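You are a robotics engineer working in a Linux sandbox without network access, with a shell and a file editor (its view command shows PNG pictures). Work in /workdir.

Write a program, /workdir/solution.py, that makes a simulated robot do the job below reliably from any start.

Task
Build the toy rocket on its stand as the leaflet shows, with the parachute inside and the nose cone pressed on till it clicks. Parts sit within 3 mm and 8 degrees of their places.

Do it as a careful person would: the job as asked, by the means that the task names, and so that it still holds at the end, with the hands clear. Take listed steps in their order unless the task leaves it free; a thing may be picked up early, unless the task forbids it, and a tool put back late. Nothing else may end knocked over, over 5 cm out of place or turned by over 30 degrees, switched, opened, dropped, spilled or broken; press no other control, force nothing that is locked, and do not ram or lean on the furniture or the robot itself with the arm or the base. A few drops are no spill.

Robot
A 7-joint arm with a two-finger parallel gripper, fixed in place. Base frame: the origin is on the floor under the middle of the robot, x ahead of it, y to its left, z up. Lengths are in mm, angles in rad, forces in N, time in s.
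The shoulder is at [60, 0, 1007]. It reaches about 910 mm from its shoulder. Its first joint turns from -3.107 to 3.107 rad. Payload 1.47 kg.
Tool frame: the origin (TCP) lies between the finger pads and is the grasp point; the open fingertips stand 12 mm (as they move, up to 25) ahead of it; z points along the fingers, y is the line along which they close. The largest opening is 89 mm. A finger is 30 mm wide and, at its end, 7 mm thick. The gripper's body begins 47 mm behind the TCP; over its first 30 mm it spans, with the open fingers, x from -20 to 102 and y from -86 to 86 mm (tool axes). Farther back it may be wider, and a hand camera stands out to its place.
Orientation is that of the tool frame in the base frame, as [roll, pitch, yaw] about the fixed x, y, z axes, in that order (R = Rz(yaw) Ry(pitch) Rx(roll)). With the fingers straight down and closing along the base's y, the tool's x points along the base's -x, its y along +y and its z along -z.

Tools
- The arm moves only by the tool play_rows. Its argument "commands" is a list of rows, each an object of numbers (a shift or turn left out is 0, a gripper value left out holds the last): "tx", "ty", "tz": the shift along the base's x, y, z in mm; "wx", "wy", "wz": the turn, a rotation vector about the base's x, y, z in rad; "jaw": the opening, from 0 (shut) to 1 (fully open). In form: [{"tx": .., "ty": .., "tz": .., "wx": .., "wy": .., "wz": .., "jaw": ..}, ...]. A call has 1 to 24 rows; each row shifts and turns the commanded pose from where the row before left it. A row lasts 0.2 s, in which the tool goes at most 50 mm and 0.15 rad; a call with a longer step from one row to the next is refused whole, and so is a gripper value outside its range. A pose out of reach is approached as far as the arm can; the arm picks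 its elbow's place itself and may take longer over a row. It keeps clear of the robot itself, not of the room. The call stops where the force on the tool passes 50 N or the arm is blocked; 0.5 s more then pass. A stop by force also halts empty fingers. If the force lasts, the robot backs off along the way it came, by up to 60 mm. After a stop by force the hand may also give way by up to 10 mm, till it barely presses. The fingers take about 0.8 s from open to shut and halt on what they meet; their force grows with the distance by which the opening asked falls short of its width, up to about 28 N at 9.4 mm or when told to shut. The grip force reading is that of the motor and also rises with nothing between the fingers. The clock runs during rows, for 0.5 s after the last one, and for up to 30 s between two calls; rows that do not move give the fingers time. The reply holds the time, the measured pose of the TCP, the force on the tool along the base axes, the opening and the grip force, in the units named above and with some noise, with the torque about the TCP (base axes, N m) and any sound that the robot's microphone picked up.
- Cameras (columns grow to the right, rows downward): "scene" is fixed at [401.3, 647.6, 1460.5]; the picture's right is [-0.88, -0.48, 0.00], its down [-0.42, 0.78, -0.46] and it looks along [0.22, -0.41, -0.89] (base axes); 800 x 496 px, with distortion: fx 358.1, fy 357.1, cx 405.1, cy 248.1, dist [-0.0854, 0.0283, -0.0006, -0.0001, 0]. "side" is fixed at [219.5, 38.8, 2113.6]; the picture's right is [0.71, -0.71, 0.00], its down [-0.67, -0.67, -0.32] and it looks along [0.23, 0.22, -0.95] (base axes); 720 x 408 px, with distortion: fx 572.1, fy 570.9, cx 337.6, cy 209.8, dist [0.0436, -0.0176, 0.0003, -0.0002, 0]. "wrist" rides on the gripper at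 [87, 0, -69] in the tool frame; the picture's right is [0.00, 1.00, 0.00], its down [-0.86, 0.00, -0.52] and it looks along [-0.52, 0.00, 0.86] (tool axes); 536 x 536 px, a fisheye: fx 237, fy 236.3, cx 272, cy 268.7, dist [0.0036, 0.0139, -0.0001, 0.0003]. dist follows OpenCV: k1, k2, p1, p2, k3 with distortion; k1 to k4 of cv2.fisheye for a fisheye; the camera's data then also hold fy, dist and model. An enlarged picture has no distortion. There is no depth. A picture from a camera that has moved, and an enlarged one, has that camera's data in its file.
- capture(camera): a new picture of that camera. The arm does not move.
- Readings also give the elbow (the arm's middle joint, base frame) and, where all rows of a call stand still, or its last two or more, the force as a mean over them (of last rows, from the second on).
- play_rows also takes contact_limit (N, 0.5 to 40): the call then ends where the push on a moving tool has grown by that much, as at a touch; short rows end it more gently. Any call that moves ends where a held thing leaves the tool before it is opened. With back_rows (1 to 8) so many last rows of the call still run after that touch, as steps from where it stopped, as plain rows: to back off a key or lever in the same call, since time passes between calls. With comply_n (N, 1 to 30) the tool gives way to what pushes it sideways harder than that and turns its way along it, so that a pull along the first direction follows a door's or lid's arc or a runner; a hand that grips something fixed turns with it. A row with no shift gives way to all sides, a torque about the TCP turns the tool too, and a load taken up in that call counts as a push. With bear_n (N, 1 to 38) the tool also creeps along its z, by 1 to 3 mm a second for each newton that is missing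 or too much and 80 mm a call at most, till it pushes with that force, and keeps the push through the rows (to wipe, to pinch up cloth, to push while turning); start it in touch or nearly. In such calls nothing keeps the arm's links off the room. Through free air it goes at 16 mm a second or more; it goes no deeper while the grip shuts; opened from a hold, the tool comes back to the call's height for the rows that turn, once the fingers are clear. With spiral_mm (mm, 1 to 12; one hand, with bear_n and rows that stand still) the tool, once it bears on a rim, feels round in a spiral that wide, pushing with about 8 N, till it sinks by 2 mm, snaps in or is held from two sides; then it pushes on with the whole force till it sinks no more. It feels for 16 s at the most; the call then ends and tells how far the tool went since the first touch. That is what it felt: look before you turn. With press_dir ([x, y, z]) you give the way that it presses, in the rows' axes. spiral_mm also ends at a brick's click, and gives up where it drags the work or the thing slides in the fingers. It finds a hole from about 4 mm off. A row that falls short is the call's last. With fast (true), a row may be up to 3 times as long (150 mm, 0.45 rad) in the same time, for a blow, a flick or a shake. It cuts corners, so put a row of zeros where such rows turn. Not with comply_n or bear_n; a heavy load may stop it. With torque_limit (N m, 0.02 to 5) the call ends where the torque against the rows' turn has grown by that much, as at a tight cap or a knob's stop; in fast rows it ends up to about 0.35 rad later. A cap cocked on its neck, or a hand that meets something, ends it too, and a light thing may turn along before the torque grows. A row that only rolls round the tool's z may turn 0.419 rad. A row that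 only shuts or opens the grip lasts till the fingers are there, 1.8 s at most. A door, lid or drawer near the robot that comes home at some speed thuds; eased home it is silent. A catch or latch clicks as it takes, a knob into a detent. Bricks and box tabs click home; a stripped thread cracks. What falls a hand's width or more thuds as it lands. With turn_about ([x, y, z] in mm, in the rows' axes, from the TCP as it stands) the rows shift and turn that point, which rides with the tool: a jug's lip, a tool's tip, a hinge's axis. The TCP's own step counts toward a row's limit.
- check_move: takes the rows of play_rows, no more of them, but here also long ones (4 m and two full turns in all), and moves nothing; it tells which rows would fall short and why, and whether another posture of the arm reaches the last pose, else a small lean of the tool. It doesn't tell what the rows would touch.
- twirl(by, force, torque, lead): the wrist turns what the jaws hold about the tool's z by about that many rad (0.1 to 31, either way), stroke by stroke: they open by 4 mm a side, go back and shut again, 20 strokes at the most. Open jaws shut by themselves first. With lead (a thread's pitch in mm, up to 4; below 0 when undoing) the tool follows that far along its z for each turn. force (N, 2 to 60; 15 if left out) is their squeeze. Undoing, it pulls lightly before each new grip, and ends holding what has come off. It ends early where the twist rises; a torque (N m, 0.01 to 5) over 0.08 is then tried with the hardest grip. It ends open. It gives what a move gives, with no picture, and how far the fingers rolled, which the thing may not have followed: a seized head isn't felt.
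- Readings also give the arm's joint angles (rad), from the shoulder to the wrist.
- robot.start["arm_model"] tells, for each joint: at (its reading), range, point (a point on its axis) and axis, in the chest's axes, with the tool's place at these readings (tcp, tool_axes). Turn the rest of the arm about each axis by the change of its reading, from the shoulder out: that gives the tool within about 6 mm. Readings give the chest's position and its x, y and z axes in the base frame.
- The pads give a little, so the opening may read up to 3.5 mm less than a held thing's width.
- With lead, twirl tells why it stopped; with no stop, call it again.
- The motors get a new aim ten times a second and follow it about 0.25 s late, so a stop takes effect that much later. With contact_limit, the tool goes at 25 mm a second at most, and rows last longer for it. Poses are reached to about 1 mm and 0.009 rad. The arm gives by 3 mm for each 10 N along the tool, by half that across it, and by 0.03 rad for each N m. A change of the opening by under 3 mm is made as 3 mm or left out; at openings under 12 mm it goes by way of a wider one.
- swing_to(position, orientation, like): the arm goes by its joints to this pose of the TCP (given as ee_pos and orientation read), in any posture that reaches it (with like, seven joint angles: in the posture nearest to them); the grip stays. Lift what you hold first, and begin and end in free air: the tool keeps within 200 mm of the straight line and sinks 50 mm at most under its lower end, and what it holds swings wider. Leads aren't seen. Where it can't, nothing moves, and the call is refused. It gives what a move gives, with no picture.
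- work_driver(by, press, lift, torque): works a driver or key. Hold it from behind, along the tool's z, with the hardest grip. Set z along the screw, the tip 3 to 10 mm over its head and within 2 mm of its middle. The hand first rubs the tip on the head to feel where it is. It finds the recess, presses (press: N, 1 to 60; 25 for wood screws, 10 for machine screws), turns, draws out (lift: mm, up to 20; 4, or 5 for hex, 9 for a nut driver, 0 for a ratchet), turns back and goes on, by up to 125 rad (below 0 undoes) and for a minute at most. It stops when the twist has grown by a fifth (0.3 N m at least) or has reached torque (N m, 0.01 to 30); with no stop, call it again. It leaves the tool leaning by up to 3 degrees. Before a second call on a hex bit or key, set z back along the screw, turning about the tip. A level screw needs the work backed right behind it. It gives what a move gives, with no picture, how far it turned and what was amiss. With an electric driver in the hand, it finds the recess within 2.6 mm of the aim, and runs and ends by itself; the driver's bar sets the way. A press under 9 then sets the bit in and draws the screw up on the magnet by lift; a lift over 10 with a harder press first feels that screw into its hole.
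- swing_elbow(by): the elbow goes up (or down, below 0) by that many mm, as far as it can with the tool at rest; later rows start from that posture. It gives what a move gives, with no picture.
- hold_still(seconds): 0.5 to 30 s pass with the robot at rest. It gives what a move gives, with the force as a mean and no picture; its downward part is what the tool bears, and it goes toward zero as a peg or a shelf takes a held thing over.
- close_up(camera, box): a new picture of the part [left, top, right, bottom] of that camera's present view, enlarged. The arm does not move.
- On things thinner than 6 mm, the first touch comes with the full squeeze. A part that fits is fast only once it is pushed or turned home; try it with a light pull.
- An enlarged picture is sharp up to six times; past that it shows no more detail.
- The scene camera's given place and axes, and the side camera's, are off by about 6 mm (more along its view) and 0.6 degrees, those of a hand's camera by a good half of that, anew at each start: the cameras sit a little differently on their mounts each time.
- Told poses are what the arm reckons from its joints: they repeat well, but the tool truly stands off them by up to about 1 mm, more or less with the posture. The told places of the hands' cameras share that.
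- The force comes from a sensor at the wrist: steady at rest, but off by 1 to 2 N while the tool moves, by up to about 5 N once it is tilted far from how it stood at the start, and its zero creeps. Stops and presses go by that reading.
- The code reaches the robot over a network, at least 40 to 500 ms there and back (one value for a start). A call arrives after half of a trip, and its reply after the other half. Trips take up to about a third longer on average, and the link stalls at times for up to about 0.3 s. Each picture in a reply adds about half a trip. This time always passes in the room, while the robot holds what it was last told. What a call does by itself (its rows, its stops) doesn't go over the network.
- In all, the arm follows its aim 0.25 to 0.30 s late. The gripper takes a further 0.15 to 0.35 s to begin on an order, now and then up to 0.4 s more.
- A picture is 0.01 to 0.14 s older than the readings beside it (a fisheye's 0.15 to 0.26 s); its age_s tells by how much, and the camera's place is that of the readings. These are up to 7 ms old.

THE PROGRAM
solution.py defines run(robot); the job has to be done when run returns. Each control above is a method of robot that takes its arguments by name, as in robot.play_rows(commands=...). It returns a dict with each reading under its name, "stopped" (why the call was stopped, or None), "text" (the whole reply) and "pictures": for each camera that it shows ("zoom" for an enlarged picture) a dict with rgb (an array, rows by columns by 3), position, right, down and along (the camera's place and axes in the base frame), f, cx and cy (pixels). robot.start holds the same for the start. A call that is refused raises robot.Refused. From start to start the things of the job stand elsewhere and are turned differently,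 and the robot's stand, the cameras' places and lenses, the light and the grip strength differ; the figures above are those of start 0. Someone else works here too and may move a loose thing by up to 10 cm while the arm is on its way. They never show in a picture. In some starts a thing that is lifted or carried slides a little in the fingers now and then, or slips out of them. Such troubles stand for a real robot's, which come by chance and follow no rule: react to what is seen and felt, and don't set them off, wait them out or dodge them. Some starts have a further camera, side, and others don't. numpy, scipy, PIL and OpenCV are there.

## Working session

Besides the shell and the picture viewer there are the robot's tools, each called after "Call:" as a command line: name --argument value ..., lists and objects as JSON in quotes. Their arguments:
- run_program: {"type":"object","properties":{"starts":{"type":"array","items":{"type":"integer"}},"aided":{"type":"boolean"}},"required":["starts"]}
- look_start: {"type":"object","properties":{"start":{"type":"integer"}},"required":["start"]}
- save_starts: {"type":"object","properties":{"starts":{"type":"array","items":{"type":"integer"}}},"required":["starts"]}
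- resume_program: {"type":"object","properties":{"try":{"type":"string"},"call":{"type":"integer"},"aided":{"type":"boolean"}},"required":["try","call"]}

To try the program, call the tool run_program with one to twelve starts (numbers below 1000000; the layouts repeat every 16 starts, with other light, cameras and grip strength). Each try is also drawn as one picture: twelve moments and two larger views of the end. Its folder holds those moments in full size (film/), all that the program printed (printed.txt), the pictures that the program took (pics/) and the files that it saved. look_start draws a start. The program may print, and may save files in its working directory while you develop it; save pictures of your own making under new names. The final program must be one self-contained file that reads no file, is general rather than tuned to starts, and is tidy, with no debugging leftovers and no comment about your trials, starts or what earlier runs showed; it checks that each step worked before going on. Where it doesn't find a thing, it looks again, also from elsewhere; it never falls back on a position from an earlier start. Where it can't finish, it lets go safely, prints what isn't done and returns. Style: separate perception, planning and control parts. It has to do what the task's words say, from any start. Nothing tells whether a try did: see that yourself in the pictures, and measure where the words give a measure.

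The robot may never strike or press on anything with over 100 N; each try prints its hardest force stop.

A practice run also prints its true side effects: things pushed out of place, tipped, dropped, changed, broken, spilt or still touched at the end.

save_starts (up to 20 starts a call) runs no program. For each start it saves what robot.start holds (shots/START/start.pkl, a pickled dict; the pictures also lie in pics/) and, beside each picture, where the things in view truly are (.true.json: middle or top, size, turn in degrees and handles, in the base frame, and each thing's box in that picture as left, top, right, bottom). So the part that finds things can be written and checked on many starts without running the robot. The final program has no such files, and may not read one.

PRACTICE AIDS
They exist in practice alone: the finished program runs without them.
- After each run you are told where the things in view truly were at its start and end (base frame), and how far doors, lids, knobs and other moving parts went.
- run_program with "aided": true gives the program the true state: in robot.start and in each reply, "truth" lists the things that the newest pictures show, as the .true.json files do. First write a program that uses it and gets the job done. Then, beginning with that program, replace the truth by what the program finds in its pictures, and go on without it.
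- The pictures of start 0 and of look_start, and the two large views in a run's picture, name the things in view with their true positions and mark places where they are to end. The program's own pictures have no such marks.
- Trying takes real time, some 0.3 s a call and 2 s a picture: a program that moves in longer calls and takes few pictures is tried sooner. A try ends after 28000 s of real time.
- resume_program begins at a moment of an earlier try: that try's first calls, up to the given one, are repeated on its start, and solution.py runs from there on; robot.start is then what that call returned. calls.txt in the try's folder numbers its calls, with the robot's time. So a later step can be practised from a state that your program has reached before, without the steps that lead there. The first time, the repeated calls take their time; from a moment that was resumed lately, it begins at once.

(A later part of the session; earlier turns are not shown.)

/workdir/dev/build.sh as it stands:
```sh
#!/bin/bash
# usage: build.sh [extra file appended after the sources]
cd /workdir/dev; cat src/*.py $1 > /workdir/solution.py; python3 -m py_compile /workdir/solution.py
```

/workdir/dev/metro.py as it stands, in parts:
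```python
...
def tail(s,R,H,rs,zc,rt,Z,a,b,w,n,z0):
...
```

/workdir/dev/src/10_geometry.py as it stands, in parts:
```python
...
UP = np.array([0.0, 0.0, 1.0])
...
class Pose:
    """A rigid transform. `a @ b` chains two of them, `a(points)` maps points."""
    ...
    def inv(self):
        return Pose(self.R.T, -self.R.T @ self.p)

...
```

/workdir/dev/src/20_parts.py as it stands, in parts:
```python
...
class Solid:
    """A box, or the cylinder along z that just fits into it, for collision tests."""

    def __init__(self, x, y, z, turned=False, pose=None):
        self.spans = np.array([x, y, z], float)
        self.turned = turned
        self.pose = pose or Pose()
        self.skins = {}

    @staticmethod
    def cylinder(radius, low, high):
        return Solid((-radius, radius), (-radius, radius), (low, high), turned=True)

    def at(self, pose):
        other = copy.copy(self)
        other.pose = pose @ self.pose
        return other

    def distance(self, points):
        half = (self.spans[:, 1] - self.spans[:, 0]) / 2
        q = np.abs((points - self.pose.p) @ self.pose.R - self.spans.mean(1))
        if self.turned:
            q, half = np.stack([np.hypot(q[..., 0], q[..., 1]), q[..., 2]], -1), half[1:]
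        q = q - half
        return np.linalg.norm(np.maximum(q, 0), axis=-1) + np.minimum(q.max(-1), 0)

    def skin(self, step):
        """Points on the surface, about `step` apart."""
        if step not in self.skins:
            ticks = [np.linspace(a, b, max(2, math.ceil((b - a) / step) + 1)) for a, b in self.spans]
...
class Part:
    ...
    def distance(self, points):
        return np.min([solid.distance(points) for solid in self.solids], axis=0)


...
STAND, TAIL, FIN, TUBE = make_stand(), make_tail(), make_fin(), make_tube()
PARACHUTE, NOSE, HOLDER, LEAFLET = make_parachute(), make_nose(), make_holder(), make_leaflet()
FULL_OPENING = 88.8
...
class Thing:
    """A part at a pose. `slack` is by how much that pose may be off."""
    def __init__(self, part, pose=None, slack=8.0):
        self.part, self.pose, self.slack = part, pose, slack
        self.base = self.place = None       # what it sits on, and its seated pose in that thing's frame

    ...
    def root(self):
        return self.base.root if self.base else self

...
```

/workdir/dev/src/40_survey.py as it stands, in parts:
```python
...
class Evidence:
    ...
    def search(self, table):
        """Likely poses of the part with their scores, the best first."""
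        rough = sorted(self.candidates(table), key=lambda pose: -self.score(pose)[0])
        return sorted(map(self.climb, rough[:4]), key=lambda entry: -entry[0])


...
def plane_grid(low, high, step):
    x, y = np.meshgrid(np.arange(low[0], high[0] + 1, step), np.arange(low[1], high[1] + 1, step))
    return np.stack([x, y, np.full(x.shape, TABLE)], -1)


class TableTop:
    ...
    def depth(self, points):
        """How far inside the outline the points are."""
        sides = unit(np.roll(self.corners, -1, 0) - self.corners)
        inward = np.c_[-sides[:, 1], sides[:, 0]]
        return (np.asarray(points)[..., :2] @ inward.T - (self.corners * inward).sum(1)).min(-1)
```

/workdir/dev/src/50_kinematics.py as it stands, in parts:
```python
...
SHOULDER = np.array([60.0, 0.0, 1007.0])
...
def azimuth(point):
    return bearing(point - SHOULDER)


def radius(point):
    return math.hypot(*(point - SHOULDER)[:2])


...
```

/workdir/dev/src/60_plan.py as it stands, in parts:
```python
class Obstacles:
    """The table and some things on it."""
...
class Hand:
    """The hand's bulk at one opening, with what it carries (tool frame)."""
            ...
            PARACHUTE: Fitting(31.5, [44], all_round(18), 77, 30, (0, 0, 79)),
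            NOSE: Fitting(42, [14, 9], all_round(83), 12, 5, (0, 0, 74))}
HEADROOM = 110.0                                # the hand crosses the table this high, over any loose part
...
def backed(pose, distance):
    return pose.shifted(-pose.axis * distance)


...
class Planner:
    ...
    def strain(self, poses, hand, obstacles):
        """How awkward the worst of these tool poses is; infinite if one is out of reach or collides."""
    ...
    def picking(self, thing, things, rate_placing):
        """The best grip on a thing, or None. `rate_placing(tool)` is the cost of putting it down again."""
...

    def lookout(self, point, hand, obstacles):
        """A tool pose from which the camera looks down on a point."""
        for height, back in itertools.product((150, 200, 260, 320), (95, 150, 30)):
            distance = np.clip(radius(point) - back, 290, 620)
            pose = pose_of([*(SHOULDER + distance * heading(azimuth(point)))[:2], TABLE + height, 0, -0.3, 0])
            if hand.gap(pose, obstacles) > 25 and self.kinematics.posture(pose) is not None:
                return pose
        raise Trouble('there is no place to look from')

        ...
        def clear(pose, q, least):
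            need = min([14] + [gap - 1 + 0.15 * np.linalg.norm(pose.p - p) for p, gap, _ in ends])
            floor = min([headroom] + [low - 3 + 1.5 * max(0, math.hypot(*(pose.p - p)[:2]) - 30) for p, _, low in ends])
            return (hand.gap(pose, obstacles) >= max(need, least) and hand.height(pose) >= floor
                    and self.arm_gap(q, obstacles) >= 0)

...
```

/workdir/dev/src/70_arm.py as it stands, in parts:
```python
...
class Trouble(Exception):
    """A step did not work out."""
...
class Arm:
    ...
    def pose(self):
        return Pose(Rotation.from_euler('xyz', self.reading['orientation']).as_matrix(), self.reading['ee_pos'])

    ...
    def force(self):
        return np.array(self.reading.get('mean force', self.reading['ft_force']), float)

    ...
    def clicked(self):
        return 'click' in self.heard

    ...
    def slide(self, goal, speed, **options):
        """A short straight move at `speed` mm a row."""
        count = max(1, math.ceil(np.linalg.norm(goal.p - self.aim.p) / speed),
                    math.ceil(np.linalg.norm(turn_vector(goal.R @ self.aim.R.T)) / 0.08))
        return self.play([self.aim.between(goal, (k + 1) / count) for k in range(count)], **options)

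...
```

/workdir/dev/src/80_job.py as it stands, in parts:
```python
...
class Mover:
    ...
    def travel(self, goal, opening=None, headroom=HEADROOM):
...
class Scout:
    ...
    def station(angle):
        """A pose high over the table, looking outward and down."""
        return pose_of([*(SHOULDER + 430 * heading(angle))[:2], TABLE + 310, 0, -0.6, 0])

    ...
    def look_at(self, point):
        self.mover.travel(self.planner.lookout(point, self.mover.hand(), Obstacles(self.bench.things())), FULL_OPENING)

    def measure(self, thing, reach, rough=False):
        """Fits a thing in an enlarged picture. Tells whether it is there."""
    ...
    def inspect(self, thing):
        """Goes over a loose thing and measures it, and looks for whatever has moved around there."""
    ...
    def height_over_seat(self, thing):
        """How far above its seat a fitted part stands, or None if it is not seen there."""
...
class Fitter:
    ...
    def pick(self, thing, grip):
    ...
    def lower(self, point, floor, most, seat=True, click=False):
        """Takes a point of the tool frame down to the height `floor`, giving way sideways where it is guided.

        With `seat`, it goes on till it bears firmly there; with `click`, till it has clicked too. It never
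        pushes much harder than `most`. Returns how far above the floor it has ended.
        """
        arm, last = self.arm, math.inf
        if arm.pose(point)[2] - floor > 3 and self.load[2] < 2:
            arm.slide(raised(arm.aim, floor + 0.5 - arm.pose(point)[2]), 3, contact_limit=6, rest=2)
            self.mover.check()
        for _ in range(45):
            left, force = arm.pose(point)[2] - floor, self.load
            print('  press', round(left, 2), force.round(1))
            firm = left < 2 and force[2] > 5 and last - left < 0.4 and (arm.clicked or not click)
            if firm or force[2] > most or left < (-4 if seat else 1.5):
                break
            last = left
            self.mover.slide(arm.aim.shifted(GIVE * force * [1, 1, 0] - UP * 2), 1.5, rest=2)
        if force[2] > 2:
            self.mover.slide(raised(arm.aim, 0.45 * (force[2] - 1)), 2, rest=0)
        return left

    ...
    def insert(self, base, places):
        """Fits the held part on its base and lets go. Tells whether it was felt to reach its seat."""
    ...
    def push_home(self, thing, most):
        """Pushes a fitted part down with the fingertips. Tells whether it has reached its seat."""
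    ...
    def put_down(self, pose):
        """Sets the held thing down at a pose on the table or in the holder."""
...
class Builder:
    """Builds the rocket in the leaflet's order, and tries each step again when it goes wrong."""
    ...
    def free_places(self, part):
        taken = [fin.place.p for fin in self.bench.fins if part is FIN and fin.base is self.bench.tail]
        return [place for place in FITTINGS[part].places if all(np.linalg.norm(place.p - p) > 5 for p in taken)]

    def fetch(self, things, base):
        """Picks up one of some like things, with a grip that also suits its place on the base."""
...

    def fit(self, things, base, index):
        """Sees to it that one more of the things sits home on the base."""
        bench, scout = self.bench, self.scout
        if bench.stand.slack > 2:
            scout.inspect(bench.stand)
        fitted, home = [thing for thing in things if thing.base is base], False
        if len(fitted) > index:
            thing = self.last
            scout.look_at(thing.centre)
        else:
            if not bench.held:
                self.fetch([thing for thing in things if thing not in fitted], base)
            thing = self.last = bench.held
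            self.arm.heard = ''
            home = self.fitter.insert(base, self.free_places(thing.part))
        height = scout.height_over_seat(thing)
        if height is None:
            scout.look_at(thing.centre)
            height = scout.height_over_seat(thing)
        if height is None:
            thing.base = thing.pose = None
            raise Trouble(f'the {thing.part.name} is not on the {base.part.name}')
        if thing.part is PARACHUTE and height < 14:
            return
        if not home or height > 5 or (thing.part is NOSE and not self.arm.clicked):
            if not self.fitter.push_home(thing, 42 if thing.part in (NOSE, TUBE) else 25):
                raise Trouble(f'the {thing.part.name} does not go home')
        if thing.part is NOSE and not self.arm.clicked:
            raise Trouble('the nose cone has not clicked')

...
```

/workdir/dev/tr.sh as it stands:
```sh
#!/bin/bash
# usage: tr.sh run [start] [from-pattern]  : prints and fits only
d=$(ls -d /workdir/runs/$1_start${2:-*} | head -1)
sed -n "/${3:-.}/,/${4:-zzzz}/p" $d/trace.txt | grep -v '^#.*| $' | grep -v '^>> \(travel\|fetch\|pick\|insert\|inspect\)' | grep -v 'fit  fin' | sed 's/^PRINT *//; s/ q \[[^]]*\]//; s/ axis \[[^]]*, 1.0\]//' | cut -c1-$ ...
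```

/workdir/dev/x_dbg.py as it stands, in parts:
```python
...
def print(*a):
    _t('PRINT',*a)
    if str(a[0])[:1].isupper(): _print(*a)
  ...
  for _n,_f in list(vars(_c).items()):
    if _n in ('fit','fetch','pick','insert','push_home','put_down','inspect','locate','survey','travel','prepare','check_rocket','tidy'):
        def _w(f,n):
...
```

Call:
run_program --starts '[2]'

```text
start 2: the program crashed; ended at 5 s after 4 calls; force stops 0; side effects: none; picture: runs/017_start2/film.png
truly, at the start (base frame, mm): rocket stand middle [443.0, 303.0, 768.0], turned 43.0 degrees; tail section middle [256.0, 251.0, 776.0], turned 65.0 degrees; rocket fin middle [614.0, 217.0, 778.0], turned -17.0 degrees; rocket fin middle [633.0, 279.0, 778.0], turned -17.0 degrees; rocket fin middle [694.0, 192.0, 778.0], turned -17.0 degrees; rocket fin middle [713.0, 253.0, 778.0], turned -17.0 degrees; body tube middle [328.0, 528.0, 787.0], turned -157.0 degrees; rolled parachute middle [299.0, 461.0, 771.0], turned -3.0 degrees; nose cone middle [216.0, 375.0, 759.0], turned -51.0 degrees
truly, at the end (base frame, mm): rocket stand middle [443.0, 303.0, 768.0], turned 43.0 degrees; tail section middle [256.0, 251.0, 776.0], turned 65.0 degrees; rocket fin middle [614.0, 217.0, 778.0], turned -17.0 degrees; rocket fin middle [633.0, 279.0, 778.0], turned -17.0 degrees; rocket fin middle [694.0, 192.0, 778.0], turned -17.0 degrees; rocket fin middle [713.0, 253.0, 778.0], turned -17.0 degrees; body tube middle [328.0, 528.0, 787.0], turned -157.0 degrees; rolled parachute middle [299.0, 461.0, 771.0], turned -3.0 degrees; nose cone middle [216.0, 375.0, 759.0], turned -51.0 degrees
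solution.py:474: RuntimeWarning: divide by zero encountered in scalar divide
  return self.focal[0] / np.linalg.norm(point - self.pose.p)
solution.py:578: RuntimeWarning: invalid value encountered in scalar multiply
  blur = sightings[0].shape.roughness * sightings[0].picture.scale(pivot.p)
Traceback (most recent call last):
  File "solution.py", line 1868, in run
    Builder(robot).build()
    ~~~~~~~~~~~~~~~~~~~~^^
  File "solution.py", line 1857, in build
    self.persist(self.scout.survey)
    ~~~~~~~~~~~~^^^^^^^^^^^^^^^^^^^
  File "solution.py", line 1847, in persist
    return step(*arguments)
  File "solution.py", line 1949, in g
    return f(self,*a,**k)
  File "solution.py", line 1509, in survey
    self.eyes.calibrate()
    ~~~~~~~~~~~~~~~~~~~^^
  File "solution.py", line 1371, in calibrate
    mount, share = fit_mount(pictures, self.arm.width)
                   ~~~~~~~~~^^^^^^^^^^^^^^^^^^^^^^^^^^
  File "solution.py", line 611, in fit_mount
    fits = [fit_pose(sightings, guess, CAMERA_MOUNT, [4, 4, 4, 0.007, 0.007, 0.007], (16, 12, 9, 6, 4, 3, 2.5, 2, 2))
            ~~~~~~~~^^^^^^^^^^^^^^^^^^^^^^^^^^^^^^^^^^^^^^^^^^^^^^^^^^^^^^^^^^^^^^^^^^^^^^^^^^^^^^^^^^^^^^^^^^^^^^^^^
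  File "solution.py", line 585, in fit_pose
    offset, weight = sighting.measure(pixels, normals, reach)
                     ~~~~~~~~~~~~~~~~^^^^^^^^^^^^^^^^^^^^^^^^
  File "solution.py", line 525, in measure
    steps = np.arange(-math.ceil(reach) - 1, math.ceil(reach) + 1.01, 0.5)
                       ~~~~~~~~~^^^^^^^
ValueError: cannot convert float NaN to integer
```

```bash
cd /workdir; dev/tr.sh 017 2 | grep -v '^inside'
```

```text
>> survey
```

```bash
cd /workdir/dev; sed -i 's/sightings\[0\].picture.scale(pivot.p)/sightings[0].picture.scale(likely.p)/' src/30_camera.py; bash build.sh x_dbg.py
```

```text
(no output)
```

Call:
run_program --starts '[2]'

```text
start 2: the program ran to its end; ended at 792 s after 476 calls; force stops 0; side effects: none; picture: runs/018_start2/film.png
truly, at the start (base frame, mm): rocket stand middle [443.0, 303.0, 768.0], turned 43.0 degrees; tail section middle [256.0, 251.0, 776.0], turned 65.0 degrees; rocket fin middle [614.0, 217.0, 778.0], turned -17.0 degrees; rocket fin middle [633.0, 279.0, 778.0], turned -17.0 degrees; rocket fin middle [694.0, 192.0, 778.0], turned -17.0 degrees; rocket fin middle [713.0, 253.0, 778.0], turned -17.0 degrees; body tube middle [328.0, 528.0, 787.0], turned -157.0 degrees; rolled parachute middle [299.0, 461.0, 771.0], turned -3.0 degrees; nose cone middle [216.0, 375.0, 759.0], turned -51.0 degrees
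truly, at the end (base frame, mm): rocket stand middle [443.0, 303.0, 768.0], turned 43.0 degrees; tail section middle [443.0, 303.0, 802.0], turned 43.0 degrees; rocket fin middle [418.0, 329.0, 795.0], turned 133.0 degrees; rocket fin middle [468.0, 277.0, 795.0], turned -47.0 degrees; rocket fin middle [416.0, 278.0, 795.0], turned -137.0 degrees; rocket fin middle [469.0, 328.0, 795.0], turned 43.0 degrees; body tube middle [443.0, 303.0, 869.0], turned -174.0 degrees; rolled parachute middle [444.0, 304.0, 871.0], turned -20.0 degrees; nose cone middle [443.0, 303.0, 942.0], turned -154.0 degrees; fin holder middle [662.0, 236.0, 752.0], turned -17.0 degrees; leaflet middle [702.0, 516.0, 873.0], turned -48.0 degrees
Trouble: the nose cone has not clicked
Trouble: the nose cone has not clicked
Trouble: the nose cone has not clicked
Trouble: the nose cone has not clicked
Trouble: the nose cone has not clicked
Trouble: the nose cone has not clicked
Trouble: the nose cone has not clicked
Trouble: the nose cone has not clicked
Not done: the nose cone has not clicked
```

```bash
cd /workdir; dev/tr.sh 018 2 | grep -v '^inside'
```

```text
>> survey
  view o001
  view o002
  view o003
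  view o004
  search fin holder 0.84U[665.0, 235.0] 0.50U[632.0, 250.0] 0.49U[702.0, 224.0]
  search stand 0.91U[441.0, 305.0] 0.30U[412.0, 305.0] 0.29U[445.0, 272.0]
  search nose cone 0.83L[215.0, 375.0] 0.70U[204.0, 375.0] 0.55U[233.0, 375.0]
  search parachute 0.62U[299.0, 462.0] 0.47L[290.0, 479.0] 0.29U[260.0, 255.0]
  search tail section 0.72U[260.0, 255.0] 0.67L[245.0, 240.0] 0.41L[325.0, 545.0]
  search body tube 0.60U[330.0, 524.0] 0.48L[316.0, 553.0] 0.32L[340.0, 512.0]
>> fit tail section stand
  view o005 fin h 0.93/0.7 stand 0.89/1.0 nose  0.87/1.0 parac 0.69/1.0 tail  0.58/0.6 body  0.77/0.8
  fit o006 stand share 0.91 at [442.4, 302.7, 740.0] yaw 43.5 moved [1.4, -2.3, 0.0]
  view o007 stand 0.95/1.0 nose  0.85/1.0 parac 0.64/0.9 tail  0.72/1.0 body  0.78/0.7
  fit o008 tail section share 0.95 at [255.5, 250.5, 740.3] yaw 64.8 moved [-4.3, -4.5, 0.3]
  fit o009 tail section share 0.96 at [255.4, 250.5, 740.5] yaw 64.9 moved [-0.1, -0.1, 0.2]
  held o010 tail section share 0.92 slid [-0.37, 0.04, -0.34] turn [0.001, -0.004, -0.007]
  fit o011 stand share 0.90 at [442.3, 303.1, 740.6] yaw 42.8 moved [-0.1, 0.3, 0.5]
press 1.33 [-0.2  0.1 -0.2]
press 0.43 [-0.8 -0.3  2.5]
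press 0.43 [-0.7 -1.2  6.2]
tail section left 0.43 planned 0.0
  height o012 tail section -0.3 share 0.95
>> fit fin tail section
  view o013 fin h 0.94/0.8 stand 0.81/0.3
  fit o014 fin holder share 1.00 at [662.3, 235.3, 739.9] yaw 162.6 moved [-2.7, 0.3, -0.1]
  fit o015 fin share 0.91 at [689.7, 260.4, 751.9] yaw -17.5 moved [-1.0, 0.4, 0.0]
  held o016 fin share 0.77 slid [0.34, -0.1, -1.13] turn [0.0, 0.018, 0.0]
  fit o017 tail section share 0.90 at [442.4, 303.3, 766.7] yaw 42.7 moved [0.1, 0.3, 0.1]
press 0.07 [-0.2  0.3  0.1]
press -0.17 [-0.8 -0.3  3.5]
press -0.17 [-2.  -0.6  7.2]
fin left -0.17 planned 0.0
  height o018 fin 2.3 share 0.72
>> fit fin tail section
  view o019 fin h 0.96/0.9 stand 0.82/0.2
  fit o020 fin holder share 1.00 at [662.3, 235.5, 740.1] yaw -17.4 moved [-0.0, 0.2, 0.2]
  fit o021 fin share 0.97 at [671.4, 199.1, 752.1] yaw -17.6 moved [-0.3, -0.1, 0.0]
  held o022 fin share 0.95 slid [0.04, 0.06, -0.71] turn [0.001, -0.004, 0.0]
  fit o023 tail section share 0.96 at [442.5, 303.1, 766.7] yaw 42.7 moved [0.1, -0.2, -0.0]
press 0.89 [-0.2 -0.1 -0.3]
press 0.12 [ 0.  -0.3  2.3]
press 0.16 [-2.2 -2.   6.9]
fin left 0.16 planned 0.0
  height o024 fin -0.7 share 1.00
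>> fit fin tail section
  view o025 fin h 0.97/0.9 stand 0.78/0.2
  fit o026 fin holder share 1.00 at [662.1, 235.4, 739.8] yaw -17.4 moved [-0.2, -0.2, -0.3]
  fit o027 fin share 0.95 at [609.5, 285.7, 751.9] yaw -17.7 moved [-0.5, 0.1, 0.1]
  held o028 fin share 0.85 slid [0.1, -0.18, -0.71] turn [-0.0, 0.0, 0.0]
  fit o029 tail section share 0.98 at [442.8, 303.1, 767.0] yaw 42.8 moved [0.3, -0.0, 0.3]
press 1.27 [ 0.1  0.2 -0.3]
press -0.43 [-0.4  0.   0.1]
press -0.42 [-1.2 -0.8  3.6]
press -0.45 [-2.2 -0.6  6.9]
fin left -0.45 planned 0.0
  height o030 fin 0.4 share 0.69
>> fit fin tail section
  view o031 fin h 0.97/1.0 stand 0.83/0.2
  fit o032 fin holder share 1.00 at [662.2, 235.5, 739.9] yaw -17.4 moved [0.1, 0.1, 0.1]
  fit o033 fin share 0.90 at [590.1, 224.4, 752.0] yaw -17.1 moved [-0.9, 0.1, 0.1]
  held o034 fin share 0.66 slid [-0.15, -0.16, -0.39] turn [0.0, 0.013, 0.0]
  fit o035 tail section share 0.99 at [442.2, 303.3, 767.3] yaw 42.9 moved [-0.6, 0.2, 0.3]
press 0.56 [ 2.5 -2.1  0.9]
press -1.07 [ 0.8 -1.1  1.6]
press -1.14 [-0.5 -1.1  4.1]
press -1.2 [-1.2 -1.6  7.5]
fin left -1.2 planned 0.0
  height o036 fin 1.4 share 0.79
>> fit body tube tail section
  swing wanted [1.1, 0.0, 0.0, 2.4, -0.0, 0.5, 0.0] got [0.9, 0.0, 0.2, 2.4, -0.0, 0.5, 0.0]
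  view o037 stand 0.91/0.5 nose  0.83/1.0 parac 0.77/1.0 body  0.40/1.0
  fit o038 body tube share 0.97 at [327.8, 527.4, 740.6] yaw 0.0 moved [-2.0, 3.4, 0.6]
  fit o039 body tube share 0.88 at [327.6, 527.4, 740.6] yaw 0.0 moved [-0.1, -0.0, -0.1]
  held o040 body tube share 0.94 slid [0.73, 0.01, -0.14] turn [-0.003, -0.004, -0.0]
  fit o041 tail section share 0.95 at [442.6, 303.1, 767.4] yaw 42.9 moved [0.4, -0.2, 0.1]
press 0.67 [-0.  -0.3 -0. ]
press -0.83 [ 0.  -0.3  1.2]
press -0.83 [-0.6 -0.8  4.4]
press -0.83 [-1.6 -1.6  7.9]
body tube left -0.83 planned 0.0
  height o042 body tube -0.8 share 0.88
>> fit parachute body tube
  view o043 stand 0.94/0.6 nose  0.84/1.0 parac 0.78/1.0
  fit o044 parachute share 0.97 at [298.8, 461.0, 740.1] yaw -0.0 moved [-0.2, -1.0, 0.1]
  fit o045 parachute share 0.85 at [298.8, 461.1, 739.8] yaw -0.0 moved [-0.0, 0.1, -0.3]
  held o046 parachute share 0.95 slid [-0.76, 0.03, 0.22] turn [0.003, -0.003, 0.0]
  fit o047 body tube share 0.93 at [443.3, 303.3, 823.1] yaw -17.4 moved [0.5, 0.3, -0.4]
press 0.07 [ 0.2 -0.3 -0.1]
parachute left 35.07 planned 35.0
  height o048 parachute -2.5 share 0.94
>> fit nose cone body tube
  view o049 stand 0.94/0.5 nose  0.86/1.0
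  fit o050 nose cone share 0.93 at [180.1, 370.8, 764.6] yaw -174.4 axis [0.979, 0.111, -0.17] moved [1.6, -5.8, -0.4]
  fit o051 nose cone share 0.97 at [178.5, 370.6, 766.3] yaw -174.4 axis [0.978, 0.111, -0.179] moved [-1.6, -0.1, 1.7]
  held o052 nose cone share 0.95 slid [0.84, -0.05, -0.88] turn [-0.0, 0.003, -0.009]
  fit o053 body tube share 0.92 at [443.2, 302.8, 823.2] yaw -17.4 moved [-0.1, -0.6, 0.2]
press 0.51 [-0.2  0.1  0.2]
nose cone left 1.51 planned 1.0
  height o054 nose cone -0.2 share 0.95
>> push_home nose cone
  fit o055 nose cone share 0.97 at [443.2, 303.2, 906.0] yaw 12.7 moved [-0.0, 0.4, -0.2]
press 1.96 [ 0.  -0.4  3. ]
press 1.86 [-0.4 -0.3  5.8]
press 1.77 [-0.6 -0.6  8.4]
press 1.77 [-0.7 -0.9 11.2]
press 1.67 [-1.  -0.9 13.6]
press 1.67 [-1.  -0.8 16.2]
press 1.37 [-0.7 -0.5 17.4]
#262 t435 play_rows 4 [-0.1, -0.1, -2.0]   -> [444.2, 304.2, 1003.1] F [-1.3, -1.6, 20.1] w 0.0 | heard: snap
press 0.67 [-1.2 -1.6 20.9]
press 0.67 [-1.3 -1.6 23.5]
press 0.67 [-1.5 -1.6 25.1]
press 0.87 [-1.6 -1.7 28.6]
press 0.88 [-1.8 -1.6 31.2]
press 0.68 [-1.9 -1.7 32.5]
press 0.68 [-1.7 -1.8 34.9]
press 0.68 [-1.9 -2.2 37.4]
press 0.69 [-1.9 -1.9 40. ]
press 0.59 [-1.8 -2.1 42.6]
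nose cone pushed, left 0.59 False
Trouble: the nose cone has not clicked
>> fit nose cone body tube
  height o056 nose cone -0.7 share 1.00
>> push_home nose cone
  fit o057 nose cone share 0.96 at [442.1, 302.1, 904.9] yaw 12.7 moved [-1.0, -1.0, -1.1]
press 2.01 [-0.  -0.3  2.3]
press 2.01 [-0.1 -0.5  6.4]
press 2.01 [-0.6 -0.7  9.1]
press 2.01 [-0.7 -0.7 11.7]
press 2.01 [-0.6 -0.7 13.3]
press 2.01 [-0.9 -0.8 16. ]
press 2.01 [-0.9 -0.9 18.6]
press 2.01 [-1.2 -1.1 21.4]
press 1.91 [-1.4 -1.2 23.9]
press 1.91 [-1.9 -1.4 26.6]
press 1.92 [-1.5 -1.3 28.9]
press 1.82 [-1.8 -1.6 31.4]
press 1.92 [-2.2 -1.8 34.2]
press 1.82 [-1.9 -1.8 36.7]
press 1.73 [-2.1 -2.  39.2]
press 1.73 [-2.1 -1.9 41.9]
press 1.73 [-2.1 -2.1 44.6]
nose cone pushed, left 1.73 False
Trouble: the nose cone has not clicked
>> fit nose cone body tube
  height o058 nose cone 1.3 share 0.95
>> push_home nose cone
  fit o059 nose cone share 0.97 at [442.3, 302.3, 905.1] yaw 12.7 moved [0.2, 0.1, 0.3]
press 1.64 [-0.2 -0.2  2.9]
press 1.64 [-0.5 -0.4  5.4]
press 1.64 [-0.7 -0.4  8.1]
press 1.64 [-0.7 -0.6 11. ]
press 1.74 [-0.8 -1.  13.6]
press 1.74 [-1.2 -0.9 16.4]
press 1.64 [-1.  -1.1 18.9]
press 1.64 [-1.  -1.1 21.5]
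press 1.64 [-1.6 -1.4 24.2]
press 1.74 [-1.8 -1.6 26.9]
press 1.75 [-1.2 -1.5 29. ]
press 1.65 [-1.4 -1.8 31.6]
press 1.75 [-1.9 -2.2 34.5]
press 1.65 [-1.8 -2.1 36.8]
press 1.56 [-2.  -1.9 39.2]
press 1.56 [-2.2 -1.8 41.9]
press 1.46 [-2.6 -2.1 44.7]
nose cone pushed, left 1.46 False
Trouble: the nose cone has not clicked
>> fit nose cone body tube
  height o060 nose cone 1.1 share 1.00
>> push_home nose cone
  fit o061 nose cone share 0.98 at [442.3, 302.4, 905.0] yaw 12.7 moved [-0.0, 0.2, -0.1]
press 1.84 [-0.4 -0.3  2.2]
press 1.84 [-0.8 -0.6  5. ]
press 1.74 [-0.6 -0.7  7.9]
press 1.84 [-1.3 -0.6 10.6]
press 1.94 [-1.3 -1.1 13.4]
press 1.84 [-1.1 -1.2 16. ]
press 1.84 [-1.2 -1.3 18.8]
press 1.84 [-1.2 -1.5 21.4]
press 1.84 [-1.6 -1.6 24. ]
press 1.84 [-2.1 -1.9 26.8]
press 1.75 [-1.8 -1.8 29. ]
press 1.75 [-2.  -1.9 31.6]
press 1.65 [-2.4 -2.4 34.4]
press 1.65 [-1.8 -2.2 36.8]
press 1.66 [-2.1 -2.2 39.4]
press 1.66 [-2.1 -2.1 42. ]
press 1.66 [-2.  -2.2 44.6]
nose cone pushed, left 1.66 False
Trouble: the nose cone has not clicked
>> fit nose cone body tube
  height o062 nose cone 0.6 share 0.98
>> push_home nose cone
  fit o063 nose cone share 0.98 at [442.1, 302.4, 904.7] yaw 12.7 moved [-0.2, -0.1, -0.3]
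press 2.18 [ 0.2 -0.3  2.5]
press 2.18 [ 0.  -0.5  4.2]
press 2.18 [ 0.1 -0.4  7.1]
press 2.18 [-0.2 -0.2 10. ]
press 2.18 [-0.4 -0.3 12.8]
press 2.38 [-0.7 -0.3 15.5]
press 2.38 [-0.8 -0.7 18.3]
press 2.18 [-1.2 -1.  21.1]
press 2.18 [-1.5 -0.8 23.8]
press 2.19 [-1.3 -1.  26.4]
press 2.09 [-1.5 -0.8 28.8]
press 2.09 [-1.9 -1.1 31.5]
press 2.19 [-2.2 -1.4 34.1]
press 2.2 [-1.9 -1.4 36.3]
press 2.2 [-2.1 -1.7 38.9]
press 2.2 [-1.9 -1.6 41.2]
press 2.3 [-2.1 -2.  43.9]
nose cone pushed, left 2.3 False
Trouble: the nose cone has not clicked
>> fit nose cone body tube
  height o064 nose cone 1.9 share 0.88
>> push_home nose cone
  fit o065 nose cone share 0.96 at [442.1, 302.3, 904.9] yaw 12.7 moved [0.0, -0.1, 0.2]
press 2.1 [-0.   0.2  2.7]
press 1.8 [-0.3 -0.1  5. ]
press 1.8 [-0.4 -0.2  7.7]
press 1.7 [-0.4 -0.4 10.6]
press 1.91 [-0.9 -0.4 13.2]
press 1.81 [-0.8 -0.7 16.1]
press 1.81 [-1.2 -0.8 18.8]
press 2.11 [-1.3 -1.  21.4]
press 2.11 [-1.6 -1.  24.1]
press 2.11 [-1.6 -1.3 26.6]
press 2.11 [-1.5 -1.2 29.3]
press 2.11 [-1.8 -1.4 31.9]
press 2.01 [-2.1 -1.7 34.6]
press 1.92 [-1.9 -1.6 37.1]
press 1.92 [-2.3 -1.9 39.6]
press 1.92 [-1.9 -1.8 41.9]
press 1.93 [-2.1 -2.1 44.6]
nose cone pushed, left 1.93 False
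Trouble: the nose cone has not clicked
>> fit nose cone body tube
  height o066 nose cone 2.1 share 0.98
>> push_home nose cone
  fit o067 nose cone share 0.96 at [442.5, 302.4, 904.8] yaw 12.7 moved [0.3, 0.1, -0.1]
press 2.07 [0.3 0.3 2.2]
press 2.07 [0.1 0.2 4.3]
press 2.07 [-0.4 -0.2  7.3]
press 1.97 [-0.4 -0.3 10. ]
press 2.07 [-0.6 -0.6 12.7]
press 1.87 [-0.9 -0.6 15.5]
press 1.78 [-0.9 -1.  18.3]
press 2.08 [-1.3 -1.3 21.1]
press 1.98 [-1.5 -1.2 23.7]
press 1.98 [-1.3 -1.4 26.3]
press 1.98 [-1.4 -1.4 28.9]
press 1.98 [-1.6 -1.4 31.5]
press 1.98 [-1.9 -1.5 34.2]
press 1.99 [-1.7 -1.5 36.4]
press 1.99 [-2.  -1.8 39. ]
press 1.89 [-2.1 -1.5 41.5]
press 1.9 [-1.9 -1.7 43.9]
nose cone pushed, left 1.9 False
Trouble: the nose cone has not clicked
>> fit nose cone body tube
  height o068 nose cone 1.2 share 1.00
>> push_home nose cone
  fit o069 nose cone share 0.97 at [442.2, 302.2, 904.9] yaw 12.7 moved [-0.3, -0.2, 0.1]
press 1.85 [0.5 0.2 2.8]
press 1.75 [ 0.2 -0.   4.9]
press 1.75 [ 0.3 -0.1  7.6]
press 1.95 [-0.2 -0.4 11.7]
press 1.95 [-0.4 -0.6 13.3]
press 1.95 [-0.7 -0.6 16.9]
press 1.95 [-0.7 -0.8 18.4]
press 1.95 [-1.  -0.8 21.2]
press 1.85 [-1.3 -1.  23.9]
press 1.76 [-1.6 -1.2 26.6]
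press 1.76 [-1.4 -1.2 28.8]
press 1.76 [-1.6 -1.4 31.6]
press 1.86 [-1.9 -1.8 34.2]
press 1.86 [-2.1 -1.7 36.6]
press 1.87 [-2.1 -1.9 39.1]
press 1.87 [-2.2 -1.7 41.5]
press 1.77 [-2.3 -1.9 44.1]
nose cone pushed, left 1.77 False
Trouble: the nose cone has not clicked
Not done: the nose cone has not clicked
```

```bash
cd /workdir/dev; python3 - <<'E'
def sub(p,a,b,n=1):
    s=open(p).read(); assert s.count(a)>=1,(p,a); open(p,'w').write(s.replace(a,b) if n==0 else s.replace(a,b,n))
sub('src/70_arm.py',"return 'click' in self.heard","return 'snap' in self.heard or 'click' in self.heard")
sub('src/60_plan.py',"12, 5, (0, 0, 74))","12, 5, (0, 0, 75))")
sub('src/20_parts.py',"""        self.base = self.place = None ""","""        self.home = False                   # whether it is known to sit fully in its place on the rocket
        self.base = self.place = None """)
sub('src/60_plan.py','''    def lookout(self''','''    @staticmethod
    def site(stand, things, table):
        """The nearest free spot for the stand where the hand can work all round it; or None."""
        points = plane_grid((-600, -700), (800, 700), 15).reshape(-1, 3)
        reach = np.hypot(*(points - SHOULDER)[:, :2].T)
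        points = points[(reach > 420) & (reach < 620) & (table.depth(points) > 80)]
        room = np.min([thing.part.distance(thing.pose.inv()(points + UP * 5)) - 45 * (thing.part is LEAFLET)
                       for thing in things], axis=0)
        cost = np.linalg.norm(points - stand.pose.p, axis=1) + 5 * np.maximum(0, 115 - room)
        cost[room < 75] = math.inf
        return Pose(stand.pose.R, points[np.argmin(cost)]) if np.isfinite(cost).any() else None

    def lookout(self''')
p='src/80_job.py'; s=open(p).read()
s=s.replace("firm = left < 2 and force[2] > 5 and last - left < 0.4 and (arm.clicked or not click)","firm = arm.clicked if click else left < 2.5 and force[2] > 5 and last - left < 0.4")
s=s.replace("GIVE * force * [1, 1, 0] - UP * 2), 1.5, rest=2)","GIVE * force * [1, 1, 0] - UP * (2 + click)), 1.5, rest=2)")
a=s.index('    def fit(self, things, base, index)')
s=s[:a]+'''    def place_stand(self):
        """Measures the stand and, while it is bare, brings it within easy reach if it is not."""
        bench, stand = self.bench, self.bench.stand
        if bench.held is not stand:
            self.scout.inspect(stand)
            if 330 < radius(stand.centre) < 670 or bench.tail.base:
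                return
            if bench.held:
                self.fitter.put_down(self.fitter.origin)
                self.scout.inspect(stand)
        stand.slack = 8
        site = self.planner.site(stand, bench.things(stand), bench.table)
        if site is None:
            raise Trouble('there is no room for the stand within reach')
        if not bench.held:
            hand, obstacles = Hand(30), Obstacles(bench.things(stand))
            grip = self.planner.picking(Thing(STAND, stand.pose), bench.things(stand),
                                        lambda tool: self.planner.strain([site @ tool], hand, obstacles))
            if grip is None:
                raise Trouble('the stand is out of reach')
            self.fitter.pick(stand, grip)
        self.fitter.put_down(site)
        stand.slack = 8
        self.scout.inspect(stand)

    def secure(self, thing, felt_home):
        """Looks at a part that has been fitted, and pushes it home if need be."""
        height = self.scout.height_over_seat(thing)
        if height is None:
            self.scout.look_at(thing.centre)
            height = self.scout.height_over_seat(thing)
        if height is None:
            thing.root.slack = 8
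            if self.scout.measure(thing.base, 5):
                thing.base = thing.pose = None
            raise Trouble(f'the {thing.part.name} is not in its place')
        if thing.part is PARACHUTE:
            thing.home = height < 14
        else:
            thing.home = height < 5 and (self.arm.clicked if thing.part is NOSE else felt_home)
        if not thing.home:
            if not self.fitter.push_home(thing, 42 if thing.part in (NOSE, TUBE) else 25):
                raise Trouble(f'the {thing.part.name} does not go home')
            if thing.part is NOSE and not self.arm.clicked:
                raise Trouble('the nose cone has not clicked')
            self.secure(thing, True)

    def advance(self, things, base):
        """Gets one more of the things home on the base."""
        bench = self.bench
        if bench.stand.slack > 2 or bench.held is bench.stand:
            self.place_stand()
        for thing in things:
            if thing.base is base and not thing.home:
                self.scout.look_at(thing.centre)
                return self.secure(thing, False)
        if not bench.held:
            self.fetch([thing for thing in things if not thing.home], base)
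        thing, self.arm.heard = bench.held, ''
        self.secure(thing, self.fitter.insert(base, self.free_places(thing.part)))

    def persist(self, step, *arguments):
        for attempts_left in range(7, -1, -1):
            try:
                return step(*arguments)
            except Trouble as trouble:
                print('Trying again:', trouble)
                if not attempts_left:
                    raise
                if not self.bench.held:
                    self.arm.slide(backed(self.arm.aim, 30), 10)

    def build(self):
        bench = self.bench
        self.persist(self.scout.survey)
        for things, base in (([bench.tail], bench.stand), (bench.fins, bench.tail), ([bench.tube], bench.tail),
                             ([bench.parachute], bench.tube), ([bench.nose], bench.tube)):
            for _ in things:
                self.persist(self.advance, things, base)

    def withdraw(self):
        """Puts back what the fingers still hold, and takes the hand clear."""
        if self.bench.held:
            self.fitter.put_down(self.fitter.origin)
        self.mover.travel(self.scout.station(azimuth(self.arm.pose.p)), FULL_OPENING)


def run(robot):
    builder = Builder(robot)
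    try:
        builder.build()
    except Trouble as trouble:
        print('Not done:', trouble)
    try:
        builder.withdraw()
    except Trouble as trouble:
        print('Not done:', trouble)
'''
open(p,'w').write(s)
sub('x_dbg.py',"('fit','fetch'","('advance','place_stand','secure','fetch'")
E
cat > sm.py <<'E'
"""compact summary of runs: sm.py RUN"""
import sys,glob,re,ast
import numpy as np
for d in sorted(glob.glob(f'/workdir/runs/{sys.argv[1]}_start*'),key=lambda d:int(d.split('start')[-1])):
    if len(sys.argv)>2 and d.split('start')[-1] not in sys.argv[2:]: continue
    o=[];n=0;peak=0;lat=0
    try: L=open(d+'/trace.txt').read().split('\n')
    except FileNotFoundError: continue
    for l in L:
        if l.startswith('>> advance'): o.append('\n  '+l.split()[2][:4]+':'); n=0
        m=re.match(r'  held (o\d+) .* share ([\d.]+) slid (\[.*\]) turn (\[.*\])',l)
        if m:
            s=np.array(ast.literal_eval(m[3])); t=np.array(ast.literal_eval(m[4]))
            if np.linalg.norm(s)>2 or np.linalg.norm(t)>0.03 or float(m[2])<0.6: o.append(f'HELD {m[1]} {m[2]} {s.round(1).tolist()} {t.round(2).tolist()}')
        m=re.match(r'  fit (o\d+) (.*) share ([\d.]+) .* moved (\[.*\])',l)
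        if m and float(m[3])<0.7: o.append(f'FIT {m[1]} {m[2][:4]} {m[3]}')
        m=re.match(r'  height (o\d+) .* (\S+) share (\S+)',l)
        if m: o.append(f'h{m[2]}'+(f'({m[1]} {m[3]})' if float(m[3])<0.65 else ''))
        if l.startswith('PRINT   inside'): n+=1
        if l.startswith('PRINT   press'):
            f=[float(x) for x in l[l.index('[')+1:-1].split()]; peak=max(peak,f[2]); lat=max(lat,np.hypot(f[0],f[1]))
        m=re.match(r'PRINT .* left (\S+) (\S+) ?(\S*)',l)
        if m: o.append((f'n{n} ' if n else '')+('P' if 'pushed' in l else '')+f'L{float(m[1]):.1f}'+(f'/{float(m[3]):.0f}' if m[3] and float(m[3]) else '')+f' F{peak:.0f}/{lat:.0f}'); peak=lat=n=0
        elif re.match(r'PRINT [A-Z]',l) or l.startswith('REFUSED') or l.startswith('>> locate') or l.startswith('>> put_down'): o.append('{'+l.replace('PRINT ','')[:130]+'}')
        if l.startswith('#') and not l.endswith('| ') and 'force on the tool changed' not in l: o.append('<'+l.split()[0]+' '+l.split('| ')[-1][:110]+'>')
    t=' '.join(o)
    rows=t.split('\n'); rows=[r if re.search('[{<]|HELD|FIT',r) or k==0 else r.replace('\n','') for k,r in enumerate(rows)]
    print(d.split('/')[-1],re.sub(' +',' ',' |'.join(rows)))
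E
bash build.sh x_dbg.py; python3 sm.py 018 | cut -c1-900
```

```text
018_start2 L0.4 F6/1 h-0.3 n6 L-0.2 F7/2 h2.3 n6 L0.2 F7/3 h-0.7 n7 L-0.5 F7/2 h0.4 n7 L-1.2 F8/3 h1.4 L-0.8 F8/2 h-0.8 L35.1/35 F0/0 h-2.5 L1.5/1 F0/0 h-0.2 <#262 heard: snap> PL0.6 F43/3 {Trouble: the nose cone has not clicked} h-0.7 PL1.7 F45/3 {Trouble: the nose cone has not clicked} h1.3 PL1.5 F45/3 {Trouble: the nose cone has not clicked} h1.1 PL1.7 F45/3 {Trouble: the nose cone has not clicked} h0.6 PL2.3 F44/3 {Trouble: the nose cone has not clicked} h1.9 PL1.9 F45/3 {Trouble: the nose cone has not clicked} h2.1 PL1.9 F44/3 {Trouble: the nose cone has not clicked} h1.2 PL1.8 F44/3 {Trouble: the nose cone has not clicked} {Not done: the nose cone has not clicked}
```

Call:
run_program --starts '[0,3,4,9]'

```text
start 0: the program ran to its end; ended at 353 s after 237 calls; force stops 0; side effects: none; picture: runs/019_start0/film.png
truly, at the start (base frame, mm): rocket stand middle [438.0, 677.0, 768.0], turned 8.0 degrees; tail section middle [432.0, 241.0, 776.0], turned -119.0 degrees; rocket fin middle [606.0, 178.0, 778.0], turned -47.0 degrees; rocket fin middle [653.0, 221.0, 778.0], turned -47.0 degrees; rocket fin middle [663.0, 116.0, 778.0], turned -47.0 degrees; rocket fin middle [710.0, 159.0, 778.0], turned -47.0 degrees; body tube middle [422.0, 502.0, 787.0], turned 139.0 degrees; rolled parachute middle [336.0, 565.0, 771.0], turned 167.0 degrees; nose cone middle [309.0, 334.0, 759.0], turned -97.0 degrees
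truly, at the end (base frame, mm): rocket stand middle [195.0, 604.0, 768.0], turned 6.0 degrees; tail section middle [195.0, 604.0, 802.0], turned -84.0 degrees; rocket fin middle [231.0, 609.0, 796.0], turned 7.0 degrees; rocket fin middle [199.0, 568.0, 795.0], turned -84.0 degrees; rocket fin middle [547.0, 471.0, 750.0], turned -77.0 degrees; rocket fin middle [279.0, 838.0, 743.0], turned 121.0 degrees; body tube middle [422.0, 502.0, 787.0], turned 139.0 degrees; rolled parachute middle [336.0, 565.0, 771.0], turned 167.0 degrees; nose cone middle [309.0, 334.0, 759.0], turned -97.0 degrees
Trying again: the fin slipped out of the fingers
Trying again: the fin slipped out of the fingers
Trying again: there is no way to grip the fin
Trying again: there is no way to grip the fin
Trying again: there is no way to grip the fin
Trying again: there is no way to grip the fin
Trying again: there is no way to grip the fin
Trying again: there is no way to grip the fin
Trying again: there is no way to grip the fin
Trying again: there is no way to grip the fin
Not done: there is no way to grip the fin

start 3: the program ran to its end; ended at 665 s after 465 calls; force stops 0; side effects: none; picture: runs/019_start3/film.png
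truly, at the start (base frame, mm): rocket stand middle [473.0, 423.0, 768.0], turned 48.0 degrees; tail section middle [246.0, 431.0, 776.0], turned -156.0 degrees; rocket fin middle [505.0, 101.0, 778.0], turned -50.0 degrees; rocket fin middle [555.0, 142.0, 778.0], turned -50.0 degrees; rocket fin middle [559.0, 37.0, 778.0], turned -50.0 degrees; rocket fin middle [608.0, 77.0, 778.0], turned -50.0 degrees; body tube middle [338.0, 542.0, 787.0], turned 72.0 degrees; rolled parachute middle [590.0, 253.0, 771.0], turned -138.0 degrees; nose cone middle [379.0, 341.0, 759.0], turned -12.0 degrees
truly, at the end (base frame, mm): rocket stand middle [473.0, 423.0, 768.0], turned 48.0 degrees; tail section middle [474.0, 423.0, 802.0], turned -132.0 degrees; rocket fin middle [447.0, 448.0, 796.0], turned 138.0 degrees; rocket fin middle [449.0, 396.0, 796.0], turned -132.0 degrees; rocket fin middle [500.0, 399.0, 796.0], turned -42.0 degrees; rocket fin middle [498.0, 450.0, 796.0], turned 48.0 degrees; body tube middle [474.0, 424.0, 869.0], turned 61.0 degrees; rolled parachute middle [474.0, 425.0, 871.0], turned -121.0 degrees; nose cone middle [379.0, 342.0, 759.0], turned -12.0 degrees; fin holder middle [556.0, 90.0, 752.0], turned -50.0 degrees
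Trying again: the fin did not go into its slot
Trying again: the fin did not go into its slot
Trying again: the fin did not go into its slot
Trying again: the fin did not go into its slot
Trying again: the fin did not go into its slot
Trying again: the fin did not go into its slot
Trying again: there is no free way
Trying again: there is no free way
Trying again: there is no free way
Trying again: there is no free way
Trying again: there is no free way
Trying again: there is no free way
Trying again: there is no free way
Trying again: there is no free way
Not done: there is no free way

start 4: the program ran to its end; ended at 415 s after 276 calls; force stops 0; side effects: none; picture: runs/019_start4/film.png
truly, at the start (base frame, mm): rocket stand middle [393.0, -195.0, 768.0], turned -71.0 degrees; tail section middle [361.0, -52.0, 776.0], turned -68.0 degrees; rocket fin middle [443.0, -475.0, 778.0], turned -56.0 degrees; rocket fin middle [496.0, -439.0, 778.0], turned -56.0 degrees; rocket fin middle [489.0, -544.0, 778.0], turned -56.0 degrees; rocket fin middle [543.0, -509.0, 778.0], turned -56.0 degrees; body tube middle [568.0, -165.0, 787.0], turned 9.0 degrees; rolled parachute middle [525.0, 22.0, 771.0], turned -4.0 degrees; nose cone middle [610.0, -40.0, 760.0], turned 84.0 degrees; leaflet middle [814.0, -119.0, 873.0], turned -90.0 degrees
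truly, at the end (base frame, mm): rocket stand middle [393.0, -195.0, 768.0], turned -71.0 degrees; tail section middle [394.0, -195.0, 802.0], turned -71.0 degrees; rocket fin middle [381.0, -161.0, 796.0], turned 109.0 degrees; rocket fin middle [359.0, -207.0, 796.0], turned -161.0 degrees; rocket fin middle [428.0, -183.0, 796.0], turned 19.0 degrees; rocket fin middle [405.0, -229.0, 795.0], turned -71.0 degrees; body tube middle [394.0, -195.0, 869.0], turned -6.0 degrees; rolled parachute middle [396.0, -196.0, 871.0], turned -31.0 degrees; nose cone middle [394.0, -195.0, 942.0], turned 54.0 degrees; fin holder middle [492.0, -491.0, 752.0], turned -56.0 degrees; leaflet middle [814.0, -119.0, 873.0], turned -90.0 degrees
Trying again: the fin slipped out of the fingers

start 9: the program ran to its end; ended at 155 s after 90 calls; force stops 0; side effects: none; picture: runs/019_start9/film.png
truly, at the start (base frame, mm): rocket stand middle [598.0, 228.0, 768.0], turned -166.0 degrees; tail section middle [311.0, 374.0, 776.0], turned 8.0 degrees; rocket fin middle [722.0, 44.0, 778.0], turned -60.0 degrees; rocket fin middle [777.0, 76.0, 778.0], turned -60.0 degrees; rocket fin middle [763.0, -29.0, 778.0], turned -60.0 degrees; rocket fin middle [819.0, 3.0, 778.0], turned -60.0 degrees; body tube middle [357.0, 438.0, 787.0], turned -126.0 degrees; rolled parachute middle [492.0, 553.0, 771.0], turned 12.0 degrees; nose cone middle [511.0, 361.0, 759.0], turned -85.0 degrees
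truly, at the end (base frame, mm): rocket stand middle [598.0, 228.0, 768.0], turned -166.0 degrees; tail section middle [598.0, 228.0, 802.0], turned 14.0 degrees; rocket fin middle [721.0, 44.0, 778.0], turned -61.0 degrees; rocket fin middle [777.0, 75.0, 778.0], turned -61.0 degrees; rocket fin middle [763.0, -29.0, 778.0], turned -60.0 degrees; rocket fin middle [633.0, 236.0, 796.0], turned 14.0 degrees; body tube middle [357.0, 438.0, 787.0], turned -126.0 degrees; rolled parachute middle [492.0, 553.0, 771.0], turned 12.0 degrees; nose cone middle [511.0, 361.0, 759.0], turned -85.0 degrees
Trying again: there is no way to push on the fin
Trying again: there is no way to push on the fin
Trying again: there is no way to push on the fin
Trying again: there is no way to push on the fin
Trying again: there is no way to push on the fin
Trying again: there is no way to push on the fin
Trying again: there is no way to push on the fin
Trying again: there is no way to push on the fin
Not done: there is no way to push on the fin
```

```bash
cd /workdir; python3 dev/sm.py 019
```

```text
019_start0  | tail: {>> put_down} L0.0 F7/3 h-0.1 | fin: HELD o019 0.84 [-0.0, -0.2, 6.8] [-0.0, 0.04, 0.0] <#92 stopped in row 3: the held thing left the tool; the commanded pose is now the measured one> {Trying again: the fin slipped out of the fingers} <#93 stopped in row 1: the held thing left the tool; the commanded pose is now the measured one> | fin: n5 L-0.2 F6/3 h-0.8 | fin: <#141 heard: thud stopped: the held thing left the tool; the commanded pose is now the measured one> {Trying again: the fin slipped out of the fingers} | fin: {>> locate fin} n7 L0.0 F5/2 h2.9 | fin: {Trying again: there is no way to grip the fin} | fin: {Trying again: there is no way to grip the fin} | fin: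 {Trying again: there is no way to grip the fin} | fin: {Trying again: there is no way to grip the fin} | fin: {Trying again: there is no way to grip the fin} | fin: {Trying again: there is no way to grip the fin} | fin: {Trying again: there is no way to grip the fin} | fin: {Trying again: there is no way to grip the fin} {Not done: there is no way to grip the fin}
019_start3  | tail: L-0.1 F6/3 h-0.3 | fin: {Trying again: the fin did not go into its slot} | fin: {Trying again: the fin did not go into its slot} | fin: {Trying again: the fin did not go into its slot} | fin: {Trying again: the fin did not go into its slot} | fin: {Trying again: the fin did not go into its slot} | fin: {Trying again: the fin did not go into its slot} | fin: n20 L-1.0 F6/4 h0.1 | fin: n5 L-0.7 F6/3 h-0.2 | fin: n6 L-0.6 F5/2 h-1.2 | fin: n6 L-1.3 F6/3 h1.2 | body: L-0.4 F6/1 h-0.3 | para: L35.6/35 F0/0 h-2.1 | nose: {Trying again: there is no free way} | nose: {Trying again: there is no free way} | nose: {Trying again: there is no free way} | nose: {Trying again: there is no free way} | nose: {Trying again: there is no free way} | nose: {Trying again: there is no free way} | nose: {Trying again: there is no free way} | nose: {Trying again: there is no free way} {Not done: there is no free way} {>> put_down}
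019_start4  | tail: L0.2 F5/2 h0.0 | fin: n6 L-0.4 F7/3 h2.2 | fin: n8 L0.0 F6/1 h2.1 | fin: n6 L-0.6 F8/2 h1.5 | fin: <#147 stopped in row 2: the held thing left the tool; the commanded pose is now the measured one> {Trying again: the fin slipped out of the fingers} | fin: n6 L-0.5 F7/2 h1.2 | body: L-0.7 F7/2 h-0.8 | para: L34.9/35 F0/0 h7.6 | nose: HELD o055 0.98 [-0.3, -0.0, 2.4] [0.0, -0.04, 0.0] L-0.9 F8/1 h-0.8 <#271 heard: snap> PL-1.1 F21/2 h-1.8
019_start9  | tail: L0.1 F6/1 h-0.3 | fin: n6 L22.0/22 F0/0 h15.9 {Trying again: there is no way to push on the fin} | fin: h0.4 {Trying again: there is no way to push on the fin} | fin: h0.3 {Trying again: there is no way to push on the fin} | fin: h-0.3 {Trying again: there is no way to push on the fin} | fin: h-0.2 {Trying again: there is no way to push on the fin} | fin: h-0.3 {Trying again: there is no way to push on the fin} | fin: h0.1 {Trying again: there is no way to push on the fin} | fin: h-0.1 {Trying again: there is no way to push on the fin} {Not done: there is no way to push on the fin}
```

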